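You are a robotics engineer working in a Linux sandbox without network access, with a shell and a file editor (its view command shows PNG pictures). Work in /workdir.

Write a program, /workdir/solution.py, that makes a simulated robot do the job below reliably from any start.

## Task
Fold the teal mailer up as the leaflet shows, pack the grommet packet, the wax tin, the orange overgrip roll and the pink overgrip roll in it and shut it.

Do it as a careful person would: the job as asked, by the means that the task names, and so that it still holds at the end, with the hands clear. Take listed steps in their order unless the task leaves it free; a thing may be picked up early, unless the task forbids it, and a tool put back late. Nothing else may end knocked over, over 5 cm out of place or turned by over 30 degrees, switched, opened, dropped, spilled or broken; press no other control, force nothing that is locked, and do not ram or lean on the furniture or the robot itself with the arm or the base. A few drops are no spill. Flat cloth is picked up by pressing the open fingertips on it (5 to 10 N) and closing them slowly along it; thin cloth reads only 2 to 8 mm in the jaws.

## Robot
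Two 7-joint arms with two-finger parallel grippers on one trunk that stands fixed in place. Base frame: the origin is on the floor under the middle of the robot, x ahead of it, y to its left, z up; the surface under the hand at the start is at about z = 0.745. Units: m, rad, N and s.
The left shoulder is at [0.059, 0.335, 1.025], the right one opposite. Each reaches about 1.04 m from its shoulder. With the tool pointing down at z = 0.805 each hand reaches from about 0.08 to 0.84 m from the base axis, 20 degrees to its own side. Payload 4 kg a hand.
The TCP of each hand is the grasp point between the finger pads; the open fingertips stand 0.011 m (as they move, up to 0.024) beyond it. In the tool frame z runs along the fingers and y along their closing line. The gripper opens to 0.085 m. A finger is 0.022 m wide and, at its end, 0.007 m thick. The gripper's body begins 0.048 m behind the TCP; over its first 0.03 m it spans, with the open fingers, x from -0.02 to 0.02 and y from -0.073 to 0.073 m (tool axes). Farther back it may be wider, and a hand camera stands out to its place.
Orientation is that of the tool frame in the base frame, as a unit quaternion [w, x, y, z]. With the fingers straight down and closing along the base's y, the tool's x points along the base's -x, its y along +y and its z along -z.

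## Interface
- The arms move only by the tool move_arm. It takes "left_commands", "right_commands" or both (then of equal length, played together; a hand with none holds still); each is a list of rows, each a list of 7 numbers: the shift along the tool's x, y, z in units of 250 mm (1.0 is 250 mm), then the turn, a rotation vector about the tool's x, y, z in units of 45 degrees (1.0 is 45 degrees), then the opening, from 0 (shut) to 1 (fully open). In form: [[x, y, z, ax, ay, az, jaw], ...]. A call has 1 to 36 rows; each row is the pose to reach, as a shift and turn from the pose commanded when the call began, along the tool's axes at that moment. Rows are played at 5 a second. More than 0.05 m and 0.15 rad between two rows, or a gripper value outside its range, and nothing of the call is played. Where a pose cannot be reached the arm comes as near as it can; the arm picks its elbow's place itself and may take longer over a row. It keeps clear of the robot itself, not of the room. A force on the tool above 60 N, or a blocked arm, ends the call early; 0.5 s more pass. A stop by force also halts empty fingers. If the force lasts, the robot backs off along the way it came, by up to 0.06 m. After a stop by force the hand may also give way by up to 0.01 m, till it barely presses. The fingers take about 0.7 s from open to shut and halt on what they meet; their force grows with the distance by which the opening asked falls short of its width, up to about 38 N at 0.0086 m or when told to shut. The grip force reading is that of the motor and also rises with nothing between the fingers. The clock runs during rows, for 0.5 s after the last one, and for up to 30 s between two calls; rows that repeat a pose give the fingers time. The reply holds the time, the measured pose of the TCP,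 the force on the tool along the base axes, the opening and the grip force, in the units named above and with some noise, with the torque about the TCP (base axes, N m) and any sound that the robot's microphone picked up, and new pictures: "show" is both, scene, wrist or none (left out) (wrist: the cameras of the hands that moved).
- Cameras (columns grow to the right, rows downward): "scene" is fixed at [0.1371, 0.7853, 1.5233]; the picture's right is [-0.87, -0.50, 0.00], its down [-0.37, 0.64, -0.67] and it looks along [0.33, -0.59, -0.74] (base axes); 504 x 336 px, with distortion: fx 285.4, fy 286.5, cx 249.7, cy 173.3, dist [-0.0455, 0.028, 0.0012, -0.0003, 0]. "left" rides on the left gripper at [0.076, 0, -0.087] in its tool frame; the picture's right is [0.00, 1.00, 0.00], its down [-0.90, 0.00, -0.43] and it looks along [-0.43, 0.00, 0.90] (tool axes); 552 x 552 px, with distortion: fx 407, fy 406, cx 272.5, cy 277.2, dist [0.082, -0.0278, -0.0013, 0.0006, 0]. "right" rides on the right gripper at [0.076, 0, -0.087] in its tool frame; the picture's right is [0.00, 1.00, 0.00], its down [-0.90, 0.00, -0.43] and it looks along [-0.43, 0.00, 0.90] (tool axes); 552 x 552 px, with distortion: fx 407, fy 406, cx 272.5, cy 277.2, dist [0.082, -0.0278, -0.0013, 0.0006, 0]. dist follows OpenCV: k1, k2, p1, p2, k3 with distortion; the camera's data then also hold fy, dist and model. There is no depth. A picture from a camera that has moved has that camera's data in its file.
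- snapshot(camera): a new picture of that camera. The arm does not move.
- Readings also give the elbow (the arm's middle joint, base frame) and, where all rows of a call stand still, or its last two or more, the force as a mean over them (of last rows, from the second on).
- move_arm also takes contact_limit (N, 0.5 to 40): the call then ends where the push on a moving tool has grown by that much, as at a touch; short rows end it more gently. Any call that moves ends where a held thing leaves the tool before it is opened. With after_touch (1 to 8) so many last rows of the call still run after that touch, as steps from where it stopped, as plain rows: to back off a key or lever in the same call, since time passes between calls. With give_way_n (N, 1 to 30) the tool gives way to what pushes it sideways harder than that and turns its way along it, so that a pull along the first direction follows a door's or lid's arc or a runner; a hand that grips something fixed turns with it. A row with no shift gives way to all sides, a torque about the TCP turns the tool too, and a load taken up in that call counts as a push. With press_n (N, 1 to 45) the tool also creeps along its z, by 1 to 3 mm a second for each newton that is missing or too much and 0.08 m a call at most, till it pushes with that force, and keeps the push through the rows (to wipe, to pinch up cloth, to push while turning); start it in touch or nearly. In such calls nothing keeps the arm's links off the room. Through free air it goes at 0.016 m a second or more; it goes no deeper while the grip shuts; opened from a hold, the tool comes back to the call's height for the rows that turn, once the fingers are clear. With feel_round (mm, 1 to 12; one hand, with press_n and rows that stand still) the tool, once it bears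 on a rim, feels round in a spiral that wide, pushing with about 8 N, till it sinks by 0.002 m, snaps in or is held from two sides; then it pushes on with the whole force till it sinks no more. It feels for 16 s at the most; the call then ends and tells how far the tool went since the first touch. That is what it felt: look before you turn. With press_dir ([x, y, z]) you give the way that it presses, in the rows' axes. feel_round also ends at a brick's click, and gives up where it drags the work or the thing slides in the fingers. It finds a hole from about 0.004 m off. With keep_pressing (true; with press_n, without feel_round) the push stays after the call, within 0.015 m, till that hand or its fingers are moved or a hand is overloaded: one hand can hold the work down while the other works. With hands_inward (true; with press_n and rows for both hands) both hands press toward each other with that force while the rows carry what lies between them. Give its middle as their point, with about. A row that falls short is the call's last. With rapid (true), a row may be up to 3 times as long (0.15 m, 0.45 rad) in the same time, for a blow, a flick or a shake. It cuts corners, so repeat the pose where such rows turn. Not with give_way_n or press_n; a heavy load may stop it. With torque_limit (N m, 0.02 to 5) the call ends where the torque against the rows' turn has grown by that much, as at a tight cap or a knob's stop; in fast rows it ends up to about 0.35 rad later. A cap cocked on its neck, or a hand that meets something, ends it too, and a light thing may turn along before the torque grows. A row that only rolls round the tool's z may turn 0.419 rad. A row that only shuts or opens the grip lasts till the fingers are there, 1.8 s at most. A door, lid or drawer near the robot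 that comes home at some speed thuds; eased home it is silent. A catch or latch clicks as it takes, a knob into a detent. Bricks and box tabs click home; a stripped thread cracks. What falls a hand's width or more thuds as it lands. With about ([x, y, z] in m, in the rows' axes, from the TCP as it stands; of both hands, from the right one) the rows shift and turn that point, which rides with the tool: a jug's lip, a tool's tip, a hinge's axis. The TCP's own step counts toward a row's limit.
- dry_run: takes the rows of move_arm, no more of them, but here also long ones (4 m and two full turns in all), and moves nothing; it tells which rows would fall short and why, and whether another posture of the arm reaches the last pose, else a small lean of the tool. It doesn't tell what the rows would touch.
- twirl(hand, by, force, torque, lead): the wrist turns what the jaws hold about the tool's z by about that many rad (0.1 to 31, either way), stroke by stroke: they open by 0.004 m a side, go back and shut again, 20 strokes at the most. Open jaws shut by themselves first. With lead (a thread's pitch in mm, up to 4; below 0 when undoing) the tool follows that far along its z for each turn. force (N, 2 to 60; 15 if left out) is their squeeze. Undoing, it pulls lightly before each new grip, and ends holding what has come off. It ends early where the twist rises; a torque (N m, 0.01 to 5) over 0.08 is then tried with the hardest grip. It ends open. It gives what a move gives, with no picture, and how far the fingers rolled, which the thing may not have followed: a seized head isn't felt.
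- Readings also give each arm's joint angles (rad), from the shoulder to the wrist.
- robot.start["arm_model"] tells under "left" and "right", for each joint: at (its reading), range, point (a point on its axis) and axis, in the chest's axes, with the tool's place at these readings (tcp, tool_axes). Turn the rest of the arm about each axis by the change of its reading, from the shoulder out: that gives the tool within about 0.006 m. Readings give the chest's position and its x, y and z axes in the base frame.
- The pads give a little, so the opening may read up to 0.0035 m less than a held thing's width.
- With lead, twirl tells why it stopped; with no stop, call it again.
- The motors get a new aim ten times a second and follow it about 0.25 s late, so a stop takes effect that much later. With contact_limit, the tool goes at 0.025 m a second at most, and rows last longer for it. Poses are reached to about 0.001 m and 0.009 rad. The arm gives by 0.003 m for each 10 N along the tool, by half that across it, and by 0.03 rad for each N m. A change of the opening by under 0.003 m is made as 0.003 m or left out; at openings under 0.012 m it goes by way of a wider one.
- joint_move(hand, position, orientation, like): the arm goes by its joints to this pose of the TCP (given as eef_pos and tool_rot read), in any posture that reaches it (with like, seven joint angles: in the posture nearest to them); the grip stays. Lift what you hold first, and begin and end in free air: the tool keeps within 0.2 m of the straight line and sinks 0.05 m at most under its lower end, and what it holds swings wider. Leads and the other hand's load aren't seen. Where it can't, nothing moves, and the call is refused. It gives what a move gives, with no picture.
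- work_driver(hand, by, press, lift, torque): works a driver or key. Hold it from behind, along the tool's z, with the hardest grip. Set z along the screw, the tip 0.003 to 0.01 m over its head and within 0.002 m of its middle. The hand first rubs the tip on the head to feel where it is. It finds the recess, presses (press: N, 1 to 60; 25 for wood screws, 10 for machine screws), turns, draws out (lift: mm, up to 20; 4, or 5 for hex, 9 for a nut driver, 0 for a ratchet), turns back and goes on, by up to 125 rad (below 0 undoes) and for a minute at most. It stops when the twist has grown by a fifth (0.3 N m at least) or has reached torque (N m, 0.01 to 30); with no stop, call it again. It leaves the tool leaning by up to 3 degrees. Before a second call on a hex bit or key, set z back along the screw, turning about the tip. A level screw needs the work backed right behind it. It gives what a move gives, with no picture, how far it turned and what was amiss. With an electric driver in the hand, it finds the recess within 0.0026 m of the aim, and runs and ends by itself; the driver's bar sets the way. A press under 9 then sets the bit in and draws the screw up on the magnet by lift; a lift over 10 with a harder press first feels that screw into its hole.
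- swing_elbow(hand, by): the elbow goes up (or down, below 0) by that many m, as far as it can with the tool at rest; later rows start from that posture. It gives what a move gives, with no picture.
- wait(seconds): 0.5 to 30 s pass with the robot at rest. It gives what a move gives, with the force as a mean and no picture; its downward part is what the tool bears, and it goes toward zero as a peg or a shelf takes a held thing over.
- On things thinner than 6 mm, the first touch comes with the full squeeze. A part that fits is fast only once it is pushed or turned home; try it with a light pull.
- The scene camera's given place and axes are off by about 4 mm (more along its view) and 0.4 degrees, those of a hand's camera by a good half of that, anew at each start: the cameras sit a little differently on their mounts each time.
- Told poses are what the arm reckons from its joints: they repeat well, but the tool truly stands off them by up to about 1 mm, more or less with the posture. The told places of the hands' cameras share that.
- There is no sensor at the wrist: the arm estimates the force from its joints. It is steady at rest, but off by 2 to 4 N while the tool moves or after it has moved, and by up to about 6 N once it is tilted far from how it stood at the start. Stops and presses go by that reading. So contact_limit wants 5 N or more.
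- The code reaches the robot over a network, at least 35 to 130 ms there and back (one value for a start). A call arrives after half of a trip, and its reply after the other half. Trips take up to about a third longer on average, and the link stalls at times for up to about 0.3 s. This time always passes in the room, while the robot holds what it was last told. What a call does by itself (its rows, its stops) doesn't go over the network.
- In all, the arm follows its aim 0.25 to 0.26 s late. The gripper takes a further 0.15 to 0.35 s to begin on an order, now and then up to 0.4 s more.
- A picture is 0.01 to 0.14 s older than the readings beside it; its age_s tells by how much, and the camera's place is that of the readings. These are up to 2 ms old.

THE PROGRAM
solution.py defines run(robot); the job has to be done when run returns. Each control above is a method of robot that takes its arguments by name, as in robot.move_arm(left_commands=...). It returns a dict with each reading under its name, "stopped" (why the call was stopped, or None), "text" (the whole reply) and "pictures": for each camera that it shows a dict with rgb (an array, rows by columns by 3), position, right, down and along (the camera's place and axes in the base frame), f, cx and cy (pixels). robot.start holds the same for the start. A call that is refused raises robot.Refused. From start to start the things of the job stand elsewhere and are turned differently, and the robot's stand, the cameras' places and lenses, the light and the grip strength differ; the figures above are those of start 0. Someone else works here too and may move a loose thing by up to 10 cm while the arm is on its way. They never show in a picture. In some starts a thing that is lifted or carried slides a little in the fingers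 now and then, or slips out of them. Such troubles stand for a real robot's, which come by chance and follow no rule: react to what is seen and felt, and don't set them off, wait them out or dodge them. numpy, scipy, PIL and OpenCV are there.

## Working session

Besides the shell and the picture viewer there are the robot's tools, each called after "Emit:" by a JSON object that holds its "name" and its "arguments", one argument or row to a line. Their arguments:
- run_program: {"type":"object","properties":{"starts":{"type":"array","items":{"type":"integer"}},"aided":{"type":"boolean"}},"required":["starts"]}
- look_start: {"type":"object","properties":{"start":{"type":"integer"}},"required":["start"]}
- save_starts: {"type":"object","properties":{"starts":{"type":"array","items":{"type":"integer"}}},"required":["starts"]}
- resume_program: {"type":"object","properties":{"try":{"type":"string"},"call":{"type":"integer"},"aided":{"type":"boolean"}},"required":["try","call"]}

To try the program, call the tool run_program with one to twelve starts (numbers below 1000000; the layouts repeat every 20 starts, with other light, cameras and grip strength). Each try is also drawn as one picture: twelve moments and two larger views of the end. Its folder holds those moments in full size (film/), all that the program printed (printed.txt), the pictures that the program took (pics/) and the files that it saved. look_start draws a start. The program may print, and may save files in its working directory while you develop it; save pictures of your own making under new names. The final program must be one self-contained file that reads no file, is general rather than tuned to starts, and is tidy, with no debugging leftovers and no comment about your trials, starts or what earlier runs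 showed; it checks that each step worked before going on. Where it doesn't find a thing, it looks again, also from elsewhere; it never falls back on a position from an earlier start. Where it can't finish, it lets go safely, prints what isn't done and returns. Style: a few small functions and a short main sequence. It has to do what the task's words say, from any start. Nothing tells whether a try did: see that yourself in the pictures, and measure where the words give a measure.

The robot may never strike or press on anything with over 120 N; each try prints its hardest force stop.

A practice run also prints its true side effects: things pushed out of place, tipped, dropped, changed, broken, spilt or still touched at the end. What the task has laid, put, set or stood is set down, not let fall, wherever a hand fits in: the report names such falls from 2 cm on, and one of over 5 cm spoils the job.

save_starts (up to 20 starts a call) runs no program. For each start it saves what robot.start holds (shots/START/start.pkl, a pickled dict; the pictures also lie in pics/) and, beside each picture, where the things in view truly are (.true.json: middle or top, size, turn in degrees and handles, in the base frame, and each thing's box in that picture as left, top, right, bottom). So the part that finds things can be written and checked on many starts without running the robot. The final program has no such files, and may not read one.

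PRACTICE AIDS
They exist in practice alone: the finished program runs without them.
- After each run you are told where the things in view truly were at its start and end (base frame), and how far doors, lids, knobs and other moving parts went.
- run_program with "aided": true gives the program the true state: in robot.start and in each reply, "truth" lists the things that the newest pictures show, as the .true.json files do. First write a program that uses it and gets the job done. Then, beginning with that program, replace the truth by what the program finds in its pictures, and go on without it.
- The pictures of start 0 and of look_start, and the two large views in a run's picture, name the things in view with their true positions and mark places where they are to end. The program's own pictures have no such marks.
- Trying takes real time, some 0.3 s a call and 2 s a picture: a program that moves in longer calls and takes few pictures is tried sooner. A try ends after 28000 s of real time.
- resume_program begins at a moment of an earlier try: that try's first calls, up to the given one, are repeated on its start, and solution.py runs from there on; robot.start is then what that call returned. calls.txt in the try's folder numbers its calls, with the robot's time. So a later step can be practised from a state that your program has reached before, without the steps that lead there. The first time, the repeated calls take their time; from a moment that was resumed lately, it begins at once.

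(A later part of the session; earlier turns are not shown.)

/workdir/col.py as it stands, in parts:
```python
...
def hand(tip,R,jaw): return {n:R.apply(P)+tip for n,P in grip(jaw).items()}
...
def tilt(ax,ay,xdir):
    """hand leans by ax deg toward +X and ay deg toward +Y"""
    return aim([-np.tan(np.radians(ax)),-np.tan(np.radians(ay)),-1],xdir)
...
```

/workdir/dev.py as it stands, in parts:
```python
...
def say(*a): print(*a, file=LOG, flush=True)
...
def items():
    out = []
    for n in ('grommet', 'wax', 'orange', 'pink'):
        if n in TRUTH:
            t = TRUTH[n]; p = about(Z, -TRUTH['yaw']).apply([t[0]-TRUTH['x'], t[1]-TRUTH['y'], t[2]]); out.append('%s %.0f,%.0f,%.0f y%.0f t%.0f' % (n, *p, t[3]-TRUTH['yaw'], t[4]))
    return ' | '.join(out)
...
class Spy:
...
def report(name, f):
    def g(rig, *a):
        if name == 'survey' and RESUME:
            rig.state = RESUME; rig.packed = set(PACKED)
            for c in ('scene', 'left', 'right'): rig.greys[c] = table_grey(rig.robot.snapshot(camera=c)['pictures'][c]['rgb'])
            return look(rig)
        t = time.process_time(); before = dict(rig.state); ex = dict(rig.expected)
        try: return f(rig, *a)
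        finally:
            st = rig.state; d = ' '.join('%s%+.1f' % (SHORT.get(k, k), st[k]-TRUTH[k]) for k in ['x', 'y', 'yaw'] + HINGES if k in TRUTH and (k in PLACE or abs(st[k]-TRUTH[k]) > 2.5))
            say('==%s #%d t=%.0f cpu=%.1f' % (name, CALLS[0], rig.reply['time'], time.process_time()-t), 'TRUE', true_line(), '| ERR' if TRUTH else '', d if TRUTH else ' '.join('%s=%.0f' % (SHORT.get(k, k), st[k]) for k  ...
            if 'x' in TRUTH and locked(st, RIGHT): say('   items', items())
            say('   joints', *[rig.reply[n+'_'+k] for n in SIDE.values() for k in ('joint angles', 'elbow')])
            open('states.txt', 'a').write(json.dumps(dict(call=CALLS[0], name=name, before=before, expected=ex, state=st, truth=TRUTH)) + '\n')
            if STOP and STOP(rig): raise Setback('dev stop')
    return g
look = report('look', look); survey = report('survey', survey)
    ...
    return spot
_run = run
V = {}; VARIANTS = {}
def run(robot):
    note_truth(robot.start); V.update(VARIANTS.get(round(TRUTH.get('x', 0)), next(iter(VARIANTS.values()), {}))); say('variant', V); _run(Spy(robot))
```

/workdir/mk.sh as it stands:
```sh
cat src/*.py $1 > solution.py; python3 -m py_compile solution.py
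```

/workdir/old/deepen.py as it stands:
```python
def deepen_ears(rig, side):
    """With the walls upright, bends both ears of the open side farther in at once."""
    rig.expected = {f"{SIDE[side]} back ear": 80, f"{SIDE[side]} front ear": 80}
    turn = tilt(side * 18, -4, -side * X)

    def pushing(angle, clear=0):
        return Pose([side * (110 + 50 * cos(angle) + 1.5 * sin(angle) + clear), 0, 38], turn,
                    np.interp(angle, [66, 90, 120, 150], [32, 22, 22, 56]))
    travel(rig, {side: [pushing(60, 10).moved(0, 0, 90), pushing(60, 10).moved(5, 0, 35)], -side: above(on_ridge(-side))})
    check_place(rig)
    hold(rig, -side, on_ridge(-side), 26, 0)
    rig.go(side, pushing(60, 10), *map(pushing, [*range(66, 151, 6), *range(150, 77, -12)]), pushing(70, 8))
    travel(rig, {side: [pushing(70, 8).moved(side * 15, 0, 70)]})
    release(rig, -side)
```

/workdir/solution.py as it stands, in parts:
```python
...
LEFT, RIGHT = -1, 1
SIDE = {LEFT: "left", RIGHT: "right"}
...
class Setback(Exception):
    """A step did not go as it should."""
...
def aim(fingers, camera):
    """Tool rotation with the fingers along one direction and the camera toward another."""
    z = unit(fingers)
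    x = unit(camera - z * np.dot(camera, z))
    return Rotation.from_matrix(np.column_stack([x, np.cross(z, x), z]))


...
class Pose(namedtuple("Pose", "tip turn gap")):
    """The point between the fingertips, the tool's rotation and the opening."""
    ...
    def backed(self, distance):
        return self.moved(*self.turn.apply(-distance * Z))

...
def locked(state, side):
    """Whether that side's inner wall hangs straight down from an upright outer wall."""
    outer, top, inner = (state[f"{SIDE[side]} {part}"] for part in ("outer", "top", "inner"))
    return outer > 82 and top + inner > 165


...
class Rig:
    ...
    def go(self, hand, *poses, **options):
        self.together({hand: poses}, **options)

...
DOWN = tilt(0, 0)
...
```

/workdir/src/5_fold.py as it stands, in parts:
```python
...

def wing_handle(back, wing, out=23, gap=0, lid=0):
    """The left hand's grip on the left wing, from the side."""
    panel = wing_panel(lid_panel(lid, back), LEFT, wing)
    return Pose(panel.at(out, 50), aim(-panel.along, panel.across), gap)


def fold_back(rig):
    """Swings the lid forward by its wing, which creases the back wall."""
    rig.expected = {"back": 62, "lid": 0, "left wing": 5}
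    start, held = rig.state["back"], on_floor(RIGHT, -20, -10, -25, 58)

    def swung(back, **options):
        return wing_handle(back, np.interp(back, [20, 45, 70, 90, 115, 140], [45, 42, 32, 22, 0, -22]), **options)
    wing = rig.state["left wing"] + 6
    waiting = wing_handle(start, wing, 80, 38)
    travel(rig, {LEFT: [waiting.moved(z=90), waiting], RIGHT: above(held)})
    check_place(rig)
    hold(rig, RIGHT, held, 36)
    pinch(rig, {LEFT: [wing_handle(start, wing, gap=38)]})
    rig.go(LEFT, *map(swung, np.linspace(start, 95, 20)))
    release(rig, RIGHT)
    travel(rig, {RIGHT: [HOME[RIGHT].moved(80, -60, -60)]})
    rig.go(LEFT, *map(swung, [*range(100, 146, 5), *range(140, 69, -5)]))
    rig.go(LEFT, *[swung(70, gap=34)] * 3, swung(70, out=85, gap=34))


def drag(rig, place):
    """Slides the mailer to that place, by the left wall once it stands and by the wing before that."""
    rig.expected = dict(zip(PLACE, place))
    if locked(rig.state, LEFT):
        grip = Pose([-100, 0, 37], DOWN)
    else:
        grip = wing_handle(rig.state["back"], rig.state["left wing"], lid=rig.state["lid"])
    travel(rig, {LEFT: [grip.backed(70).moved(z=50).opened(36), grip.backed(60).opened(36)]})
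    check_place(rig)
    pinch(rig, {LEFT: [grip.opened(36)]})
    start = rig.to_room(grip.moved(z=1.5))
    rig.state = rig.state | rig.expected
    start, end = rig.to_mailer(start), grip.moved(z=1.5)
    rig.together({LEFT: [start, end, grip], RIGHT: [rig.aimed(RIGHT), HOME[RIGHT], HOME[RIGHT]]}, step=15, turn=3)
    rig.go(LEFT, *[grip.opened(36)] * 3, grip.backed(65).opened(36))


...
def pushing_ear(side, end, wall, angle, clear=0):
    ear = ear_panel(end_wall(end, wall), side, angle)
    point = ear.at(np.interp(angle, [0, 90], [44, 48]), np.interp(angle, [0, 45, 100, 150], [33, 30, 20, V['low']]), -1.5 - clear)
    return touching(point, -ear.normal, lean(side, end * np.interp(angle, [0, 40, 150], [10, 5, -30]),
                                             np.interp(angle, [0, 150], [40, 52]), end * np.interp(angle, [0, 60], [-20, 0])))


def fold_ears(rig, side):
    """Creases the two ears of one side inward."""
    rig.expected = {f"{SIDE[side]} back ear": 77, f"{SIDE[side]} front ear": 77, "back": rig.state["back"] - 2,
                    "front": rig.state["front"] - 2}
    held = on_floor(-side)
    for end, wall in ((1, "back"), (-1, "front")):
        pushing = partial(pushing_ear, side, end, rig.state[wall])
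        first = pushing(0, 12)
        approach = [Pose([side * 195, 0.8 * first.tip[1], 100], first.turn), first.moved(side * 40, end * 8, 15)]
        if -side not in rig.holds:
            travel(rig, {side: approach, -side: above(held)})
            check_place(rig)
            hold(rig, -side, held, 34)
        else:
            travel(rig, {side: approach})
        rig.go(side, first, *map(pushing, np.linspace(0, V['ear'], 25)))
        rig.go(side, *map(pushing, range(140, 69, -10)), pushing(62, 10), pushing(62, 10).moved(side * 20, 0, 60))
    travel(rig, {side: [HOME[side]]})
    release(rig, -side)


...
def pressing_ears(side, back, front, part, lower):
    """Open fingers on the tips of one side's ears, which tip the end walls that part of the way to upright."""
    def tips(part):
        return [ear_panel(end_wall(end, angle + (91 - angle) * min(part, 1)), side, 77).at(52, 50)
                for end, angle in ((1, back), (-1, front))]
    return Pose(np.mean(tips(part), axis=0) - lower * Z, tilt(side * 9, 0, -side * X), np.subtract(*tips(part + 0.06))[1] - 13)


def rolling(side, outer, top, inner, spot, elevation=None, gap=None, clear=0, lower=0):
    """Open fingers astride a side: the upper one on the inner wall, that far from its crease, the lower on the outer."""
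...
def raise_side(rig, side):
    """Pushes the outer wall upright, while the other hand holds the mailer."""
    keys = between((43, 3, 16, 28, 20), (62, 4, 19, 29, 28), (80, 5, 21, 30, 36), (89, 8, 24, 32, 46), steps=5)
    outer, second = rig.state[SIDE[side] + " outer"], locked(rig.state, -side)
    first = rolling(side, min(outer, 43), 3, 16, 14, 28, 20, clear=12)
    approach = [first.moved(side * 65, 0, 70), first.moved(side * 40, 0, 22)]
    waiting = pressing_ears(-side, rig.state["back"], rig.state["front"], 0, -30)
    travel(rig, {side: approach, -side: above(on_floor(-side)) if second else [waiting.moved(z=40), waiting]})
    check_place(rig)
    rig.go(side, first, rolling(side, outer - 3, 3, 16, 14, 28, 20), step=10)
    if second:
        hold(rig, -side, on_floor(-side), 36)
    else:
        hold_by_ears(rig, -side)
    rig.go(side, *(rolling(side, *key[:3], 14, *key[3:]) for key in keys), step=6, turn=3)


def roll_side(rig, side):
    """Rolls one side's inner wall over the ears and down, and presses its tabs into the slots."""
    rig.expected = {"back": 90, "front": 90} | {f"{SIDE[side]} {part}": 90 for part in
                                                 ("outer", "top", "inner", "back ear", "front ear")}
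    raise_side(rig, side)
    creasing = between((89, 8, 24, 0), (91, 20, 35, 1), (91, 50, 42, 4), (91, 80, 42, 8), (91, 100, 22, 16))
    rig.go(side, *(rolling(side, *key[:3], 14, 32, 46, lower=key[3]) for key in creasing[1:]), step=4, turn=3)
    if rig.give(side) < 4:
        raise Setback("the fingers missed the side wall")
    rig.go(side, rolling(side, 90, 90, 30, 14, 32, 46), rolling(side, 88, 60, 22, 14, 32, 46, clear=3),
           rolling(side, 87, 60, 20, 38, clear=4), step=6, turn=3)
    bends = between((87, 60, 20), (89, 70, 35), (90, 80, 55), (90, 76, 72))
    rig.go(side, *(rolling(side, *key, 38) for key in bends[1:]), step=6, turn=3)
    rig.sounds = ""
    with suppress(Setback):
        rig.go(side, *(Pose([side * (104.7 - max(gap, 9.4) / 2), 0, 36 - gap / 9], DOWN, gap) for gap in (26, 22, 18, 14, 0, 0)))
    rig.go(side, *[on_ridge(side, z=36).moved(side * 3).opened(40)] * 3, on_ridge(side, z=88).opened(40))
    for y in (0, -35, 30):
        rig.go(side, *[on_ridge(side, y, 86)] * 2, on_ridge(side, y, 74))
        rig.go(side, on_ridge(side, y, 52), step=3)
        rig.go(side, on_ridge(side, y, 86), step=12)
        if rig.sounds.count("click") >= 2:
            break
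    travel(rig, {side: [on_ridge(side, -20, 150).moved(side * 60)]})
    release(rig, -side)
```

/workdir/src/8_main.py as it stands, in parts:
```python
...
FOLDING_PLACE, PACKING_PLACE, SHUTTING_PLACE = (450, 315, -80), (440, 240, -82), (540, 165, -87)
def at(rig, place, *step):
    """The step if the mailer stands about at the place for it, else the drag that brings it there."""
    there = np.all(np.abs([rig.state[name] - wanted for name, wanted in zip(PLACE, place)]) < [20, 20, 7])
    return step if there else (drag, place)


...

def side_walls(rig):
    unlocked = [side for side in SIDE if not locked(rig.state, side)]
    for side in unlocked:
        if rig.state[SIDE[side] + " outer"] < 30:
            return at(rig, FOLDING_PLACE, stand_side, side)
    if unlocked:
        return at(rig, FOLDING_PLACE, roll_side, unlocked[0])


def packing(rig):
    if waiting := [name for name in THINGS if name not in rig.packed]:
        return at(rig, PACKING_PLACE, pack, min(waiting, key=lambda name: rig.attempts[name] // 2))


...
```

```bash
cd /workdir && python3 - <<'E'
s=open('src/5_fold.py').read()
s=s.replace('''    return Pose(panel.at(out, 50), aim(-panel.along, panel.across), gap)''','''    return Pose(panel.at(out, 50), aim(-panel.along - pitch * panel.across, panel.across), gap)''')
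s=s.replace("def wing_handle(back, wing, out=23, gap=0, lid=0):","def wing_handle(back, wing, out=23, gap=0, lid=0, pitch=0):")
s=s.replace('''    """Swings the lid forward by its wing, which creases the back wall."""
    rig.expected = {"back": 62, "lid": 0, "left wing": 5}''','''    """Swings the lid forward by its wing, which creases the back wall. The wing ends bent back, clear of the side wall."""
    rig.expected = {"back": 62, "lid": 0, "left wing": -10}''')
s=s.replace('''    def swung(back, **options):
        return wing_handle(back, np.interp(back, [20, 45, 70, 90, 115, 140], [45, 42, 32, 22, 0, -22]), **options)
''','''    def forward(back):
        return wing_handle(back, np.interp(back, [20, 45, 70, 90, 115, 145], [45, 42, 32, 22, 0, -32]))

    def backward(back, **options):
        return wing_handle(back, np.interp(back, [70, 145], [-6, -32]), pitch=(145 - back) / 400, **options)
''')
s=s.replace("*map(swung, np.linspace(start, 95, 20))","*map(forward, np.linspace(start, 95, 20))")
s=s.replace('''    rig.go(LEFT, *map(swung, [*range(100, 146, 5), *range(140, 69, -5)]))
    rig.go(LEFT, *[swung(70, gap=34)] * 3, swung(70, out=85, gap=34))''','''    rig.go(LEFT, *map(forward, range(100, 146, 5)), *map(backward, range(140, 69, -5)))
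    rig.go(LEFT, *[backward(70, gap=34)] * 3, backward(70, gap=34).backed(62))''')
s=s.replace('rig.state["left wing"], lid=rig.state["lid"])','rig.state["left wing"], lid=rig.state["lid"], pitch=0.2)')
s=s.replace("V['low']","8").replace("V['ear']","157").replace('back ear": 77, f"{SIDE[side]} front ear": 77','back ear": 80, f"{SIDE[side]} front ear": 80').replace("side, 77).at(52, 50)","side, 80).at(52, 50)").replace("tilt(side * 9, 0, -side * X), np.subtract","tilt(side * 7, 0, -side * X), np.subtract")
s=s.replace('''(rolling(side, *key[:3], 14, 32, 46, lower=key[3]) for key in creasing[1:]), step=4, turn=3)''','''(rolling(side, *key[:3], V['d'], 32, 46, lower=key[3]) for key in creasing[1:]), step=4, turn=3)''')
s=s.replace('''rolling(side, 90, 90, 30, 14, 32, 46), rolling(side, 88, 60, 22, 14, 32, 46, clear=3),''','''rolling(side, 90, 90, 30, V['d'], 32, 46), rolling(side, 88, 60, 22, V['d'], 32, 46, clear=3),''')
s=s.replace("(rolling(side, *key[:3], 14, *key[3:]) for key in keys)","(rolling(side, *key[:3], V['d'], *key[3:]) for key in keys)")
s=s.replace('''        rig.go(side, *(Pose([side * (104.7 - max(gap, 9.4) / 2), 0, 36 - gap / 9], DOWN, gap) for gap in (26, 22, 18, 14, 0, 0)))''',
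'''        rig.go(side, *(Pose([side * (104.7 - max(gap, 9.4) / 2), 0, 36 - gap / 9], DOWN, gap) for gap in (26, 22, 18, 14, V['g'], V['g'])))''')
open('src/5_fold.py','w').write(s)
s=open('src/8_main.py').read()
a=s.index("def side_walls"); b=s.index("def packing")
s=s[:a]+'''def side_walls(rig):
    for side in SIDE:
        if not locked(rig.state, side):
            return at(rig, FOLDING_PLACE, stand_side if rig.state[SIDE[side] + " outer"] < 30 else roll_side, side)


'''+s[b:]
open('src/8_main.py','w').write(s)
s=open('dev.py').read()
s=s.replace("_run = run","""_back_off = back_off; SETBACKS = [0]; MAXSET = 2
def back_off(rig):
    _back_off(rig); SETBACKS[0] += 1
    if SETBACKS[0] == MAXSET: look(rig); raise SystemExit
_run = run""")
s=s.replace("say('variant', V); _run(Spy(robot))","say('variant', V)\n    with suppress(SystemExit): _run(Spy(robot))")
s=s.replace("if STOP and STOP(rig): raise Setback('dev stop')","if STOP and STOP(rig): raise SystemExit")
open('dev.py','w').write(s)
E
sh mk.sh; echo "V=dict(d=14,g=0)" >> solution.py; (python3 fake.py k early 0 1 2 3 4 5 6 7 8 9 > /tmp/a.txt 2>&1 & python3 fake.py k early 10 11 12 13 14 15 16 17 18 19 > /tmp/b.txt 2>&1; wait); cat /tmp/a.txt /tmp/b.txt | grep -v -e "^Not done" -e unwind -e survey -e "^   look"| cut -c1-200
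python3 - <<'E'
from solution import *
import col
for z,gap in ((33,46),(36,53),(30,46)):
    p=rolling(-1,91,100,22,14,32,46); H=col.hand(np.array([-96,0,z]),p.turn,gap/85); print(z,gap,{n:round(P[:,2].min(),1) for n,P in H.items()})
E
```

```text
layout 0 (0.356, 0.292, -71.0) 39 calls 328 rows
   fold_back maxy -0.82@702
   drag(450, 315, -80) lerr -36.08@719, lj6 0.00@719, maxy -0.84@712
layout 1 (0.409, 0.299, -81.0) 39 calls 323 rows
   fold_back lj6 0.19@702, maxy -0.82@702
   drag(450, 315, -80) lerr -36.08@719, lj6 0.00@712, maxy -0.84@719
layout 2 (0.363, 0.178, -99.0) 39 calls 332 rows
   fold_back maxy -0.75@698
   drag(450, 315, -80) lerr -36.08@719, lj6 0.00@719, maxy -0.84@719
layout 3 (0.358, 0.216, -75.0) 39 calls 330 rows
   fold_back lj4 0.13@698, lj7 0.04@698, maxy -0.75@701
   drag(450, 315, -80) lerr -36.08@719, lj6 0.00@719, maxy -0.84@719
layout 4 (0.362, 0.25, -81.0) 39 calls 327 rows
   fold_back maxy -0.77@702
   drag(450, 315, -80) lerr -36.08@719, lj6 0.00@719, maxy -0.84@719
layout 5 (0.362, 0.158, -78.0) 39 calls 331 rows
   fold_back lerr -2.21@698, lj4 0.05@698, lj7 0.00@698, maxy -0.75@698
   drag(450, 315, -80) lerr -36.08@719, lj6 0.00@719, maxy -0.84@719
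layout 6 (0.414, 0.23, -68.0) 39 calls 328 rows
   fold_back lj4 0.15@698, lj7 0.00@698, maxy -0.76@702
   drag(450, 315, -80) lerr -36.08@719, lj6 0.00@719, maxy -0.84@719
layout 7 (0.459, 0.258, -84.0) 39 calls 324 rows
   fold_back lj6 0.16@702, maxy -0.77@702
   drag(450, 315, -80) lerr -36.08@719, lj6 0.00@712, maxy -0.84@719
layout 8 (0.361, 0.313, -85.0) 39 calls 326 rows
   fold_back lj6 0.12@702, maxy -0.83@702
   drag(450, 315, -80) lerr -36.08@719, lj6 0.00@712, maxy -0.84@719
layout 9 (0.361, 0.22, -90.0) 39 calls 328 rows
   fold_back maxy -0.75@698
   drag(450, 315, -80) lerr -36.08@719, lj6 0.00@719, maxy -0.84@719
layout 10 (0.416, 0.162, -86.0) 39 calls 331 rows
   fold_back maxy -0.75@698
   drag(450, 315, -80) lerr -36.08@719, lj6 0.00@719, maxy -0.84@719
layout 11 (0.457, 0.202, -92.0) 39 calls 328 rows
   fold_back lj6 0.13@702, maxy -0.74@698
   drag(450, 315, -80) lerr -36.08@719, lj6 0.00@712, maxy -0.84@719
layout 12 (0.365, 0.259, -80.0) 39 calls 326 rows
   fold_back maxy -0.78@702
   drag(450, 315, -80) lerr -36.08@719, lj6 0.00@719, maxy -0.84@719
layout 13 (0.365, 0.25, -101.0) 39 calls 329 rows
   fold_back lerr -1.08@702, lj6 0.00@702, maxy -0.75@698
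   drag(450, 315, -80) lerr -46.11@712, lj6 0.00@712, maxy -0.84@719
layout 14 (0.359, 0.202, -91.0) 39 calls 329 rows
   fold_back maxy -0.75@698
   drag(450, 315, -80) lerr -36.08@719, lj6 0.00@719, maxy -0.84@719
layout 15 (0.361, 0.266, -93.0) 39 calls 327 rows
   fold_back lj6 0.13@702, maxy -0.76@702
   drag(450, 315, -80) lerr -36.08@719, lj6 0.00@712, maxy -0.84@719
layout 16 (0.357, 0.196, -90.0) 39 calls 329 rows
   fold_back maxy -0.75@698
   drag(450, 315, -80) lerr -36.08@719, lj6 0.00@719, maxy -0.84@719
layout 17 (0.366, 0.119, -108.0) 39 calls 338 rows
   fold_back maxy -0.73@698
   drag(450, 315, -80) lerr -36.08@719, lj6 0.00@712, maxy -0.84@719
layout 18 (0.457, 0.237, -79.0) 39 calls 325 rows
   fold_back maxy -0.76@702
   drag(450, 315, -80) lerr -36.08@719, lj6 0.00@719, maxy -0.84@719
layout 19 (0.457, 0.238, -96.0) 39 calls 327 rows
   fold_back lerr -27.58@702, lj6 0.00@702, maxy -0.74@698
   drag(450, 315, -80) lerr -73.74@712, lj6 0.00@712, maxy -0.84@719
33 46 {'pad': np.float64(8.0), 'back': np.float64(6.1), 'link': np.float64(11.4), 'link2': np.float64(35.3), 'palm': np.float64(51.3), 'body': np.float64(66.0), 'box': np.float64(74.4), 'cam': np.float64(75.5), 'wrist': np.float64(81.8)}
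36 53 {'pad': np.float64(8.1), 'back': np.float64(6.2), 'link': np.float64(11.5), 'link2': np.float64(36.0), 'palm': np.float64(53.7), 'body': np.float64(68.3), 'box': np.float64(76.8), 'cam': np.float64(77.9), 'wrist': np.float64(84.2)}
30 46 {'pad': np.float64(5.0), 'back': np.float64(3.1), 'link': np.float64(8.4), 'link2': np.float64(32.3), 'palm': np.float64(48.3), 'body': np.float64(63.0), 'box': np.float64(71.4), 'cam': np.float64(72.5), 'wrist': np.float64(78.8)}
```

```bash
cd /workdir && wc -l src/*.py
```

```text
  108 src/1_base.py
   84 src/2_model.py
  226 src/3_vision.py
  216 src/4_rig.py
  236 src/5_fold.py
  128 src/6_pack.py
   79 src/7_close.py
   75 src/8_main.py
 1152 total
```

```bash
cd /workdir && cat src/1_base.py src/2_model.py
```

```text
"""Folds the teal mailer up, packs the four things in it and shuts it.

Lengths are in mm and angles in degrees. Hand poses are given in the mailer's frame: its origin lies
on the table under the middle of the mailer's floor, X runs to the right, Y toward the lid and Z up.
Card springs back about half of the way, so each flap is bent well past the angle it is to keep.
"""
from collections import Counter, namedtuple
from contextlib import suppress
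from functools import partial
from itertools import product

import cv2
import numpy as np
from scipy.ndimage import map_coordinates
from scipy.spatial.transform import Rotation

TABLE = 745.0
LEFT, RIGHT = -1, 1
SIDE = {LEFT: "left", RIGHT: "right"}
X, Y, Z = np.eye(3)


class Setback(Exception):
    """A step did not go as it should."""


# ---------------------------------------------------------------- geometry

def sin(angle):
    return np.sin(np.radians(angle))


def cos(angle):
    return np.cos(np.radians(angle))


def unit(vector):
    return np.asarray(vector, float) / np.linalg.norm(vector)


def about(axis, angle):
    return Rotation.from_rotvec(axis * np.radians(angle))


def swing(along, normal, angle):
    """A panel's direction and inner normal after it has been folded up by the angle."""
    return along * cos(angle) + normal * sin(angle), normal * cos(angle) - along * sin(angle)


def between(*keys, steps=4):
    """The key tuples, with evenly spaced ones put in between."""
    return [keys[0]] + [t for a, b in zip(keys, keys[1:]) for t in np.linspace(a, b, steps + 1)[1:]]


def aim(fingers, camera):
    """Tool rotation with the fingers along one direction and the camera toward another."""
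    z = unit(fingers)
    x = unit(camera - z * np.dot(camera, z))
    return Rotation.from_matrix(np.column_stack([x, np.cross(z, x), z]))


def tilt(to_right, to_back, camera=-Y):
    """Fingers down, the hand leaning by these angles toward +X and +Y."""
    return aim([-sin(to_right) / cos(to_right), -sin(to_back) / cos(to_back), -1], camera)


def lean(side, backward, elevation, roll=0):
    """The hand lies out to one side of its fingertip, the camera on top."""
    out = np.array([side * cos(backward), sin(backward), 0])
    return aim(-swing(out, Z, elevation)[0], Z) * about(Z, side * roll)


def finger_reach(gap):
    """How far the fingertips stand beyond the TCP at this opening."""
    return np.sqrt(57.15 ** 2 - (gap / 2 - 4.9) ** 2) - 32.9 + gap / 94


class Pose(namedtuple("Pose", "tip turn gap")):
    """The point between the fingertips, the tool's rotation and the opening."""

    def __new__(cls, tip, turn, gap=0.0):
        return super().__new__(cls, np.asarray(tip, float), turn, float(gap))

    def moved(self, x=0, y=0, z=0):
        return Pose(self.tip + [x, y, z], self.turn, self.gap)

    def backed(self, distance):
        return self.moved(*self.turn.apply(-distance * Z))

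    def opened(self, gap):
        return Pose(self.tip, self.turn, gap)

    def toward(self, other, part):
        turn = self.turn * Rotation.from_rotvec(part * (self.turn.inv() * other.turn).as_rotvec())
        return Pose(self.tip + part * (other.tip - self.tip), turn, self.gap + part * (other.gap - self.gap))


def touching(point, normal, turn):
    """Pose in which the shut fingers just touch a face with that outward normal."""
    corners = [[a * x, b * y, -h] for a in (-1, 1) for b in (-1, 1) for x, y, h in ((11, 6.5, 0), (10, 12.5, 6))]
    return Pose(point - normal * (turn.apply(corners) @ normal).min(), turn)


def viewing(target, distance, turn):
    """Pose from which the hand's camera sees the target in the part of the picture that is free of fingers."""
    return Pose(target + turn.apply([0.24 * distance - 76, 0, 111 - 0.97 * distance]), turn)


# ---------------------------------------------------------------- the mailer

def oblong(length, half_width):
    return [(0, -half_width), (length, -half_width), (length, half_width), (0, half_width)]


EAR = [(0, 2.5), (58, 2.5), (62, 6.5), (62, 44.5), (37, 58.5), (0, 60.5)]
WING = [(0, 2), (18.6, 8.5), (30.6, 23.5), (42.6, 41.5), (53, 59), (53, 104), (0, 122.5)]
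TUCK = [(0, -87.4), (40, -87.4), (51, -81), (56.5, -68), (56.5, 68), (51, 81), (40, 87.4), (0, 87.4)]
INNER_WALL = [(0, -63.5), (61.5, -60), (61.5, 60), (0, 63.5)]
HINGES = ["back", "front", "lid", "tuck"] + [
    f"{side} {part}" for side in SIDE.values() for part in ("back ear", "front ear", "wing", "outer", "top", "inner")]


class Panel(namedtuple("Panel", "root along across normal outline")):
    """A flat piece of card: a point of its crease, its axes, the normal to the inside, and its outline."""

    def at(self, along, across=0, inward=0):
        return self.root + along * self.along + across * self.across + inward * self.normal

    def next(self, length, angle, outline):
        """The panel that hangs on this one's far edge."""
        along, normal = swing(self.along, self.normal, angle)
        return Panel(self.at(length), along, self.across, normal, outline)

    def flap(self, across, angle, outline):
        """The panel that hangs on one of this one's side edges."""
        along, normal = swing(np.sign(across) * self.across, self.normal, angle)
        return Panel(self.at(0, across), along, self.along, normal, outline)


def end_wall(end, angle):
    """The back wall (end 1) or the front wall (end -1)."""
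    return Panel(1.5 * Z, end * Y, X, Z, None).next(66.5, angle, oblong(63, 100))


def side_wall(side, outer, top, inner):
    """The outer wall, the narrow top and the inner wall of one side."""
    first = Panel(1.5 * Z, side * X, Y, Z, None).next(103.2, outer, oblong(63.1, 67.5))
    second = first.next(63.1, top, oblong(6.7, 64))
    return first, second, second.next(6.7, inner, INNER_WALL)


def lid_panel(angle, back=89):
    return end_wall(1, back).next(63, angle, oblong(129.5, 92.4))


def tuck_panel(lid, angle):
    return lid.next(129.5, angle, TUCK)


def wing_panel(lid, side, angle):
    return lid.flap(side * 92.4, angle, WING)


def ear_panel(wall, side, angle):
    return wall.flap(side * 100, angle, EAR)


def locked(state, side):
    """Whether that side's inner wall hangs straight down from an upright outer wall."""
    outer, top, inner = (state[f"{SIDE[side]} {part}"] for part in ("outer", "top", "inner"))
    return outer > 82 and top + inner > 165


def mailer_panels(state):
    back, front = end_wall(1, state["back"]), end_wall(-1, state["front"])
    lid = lid_panel(state["lid"], state["back"])
    panels = [Panel(1.5 * Z - 66.5 * Y, Y, X, Z, oblong(133, 103.2)), back, front, lid, tuck_panel(lid, state["tuck"])]
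    for side, name in SIDE.items():
        panels += [ear_panel(back, side, state[name + " back ear"]), ear_panel(front, side, state[name + " front ear"]),
                   wing_panel(lid, side, state[name + " wing"]),
                   *side_wall(side, *(state[f"{name} {part}"] for part in ("outer", "top", "inner")))]
    return panels


def mailer_shape(state):
    """The corners of all panels in the room, and the panel's normal at each."""
    panels, turn = mailer_panels(state), about(Z, state["yaw"]).as_matrix()
    corners = np.vstack([p.root + np.dot(p.outline, [p.along, p.across]) for p in panels])
    normals = np.repeat([p.normal for p in panels], [len(p.outline) for p in panels], axis=0)
    return corners @ turn.T + [state["x"], state["y"], 0], normals @ turn.T
```

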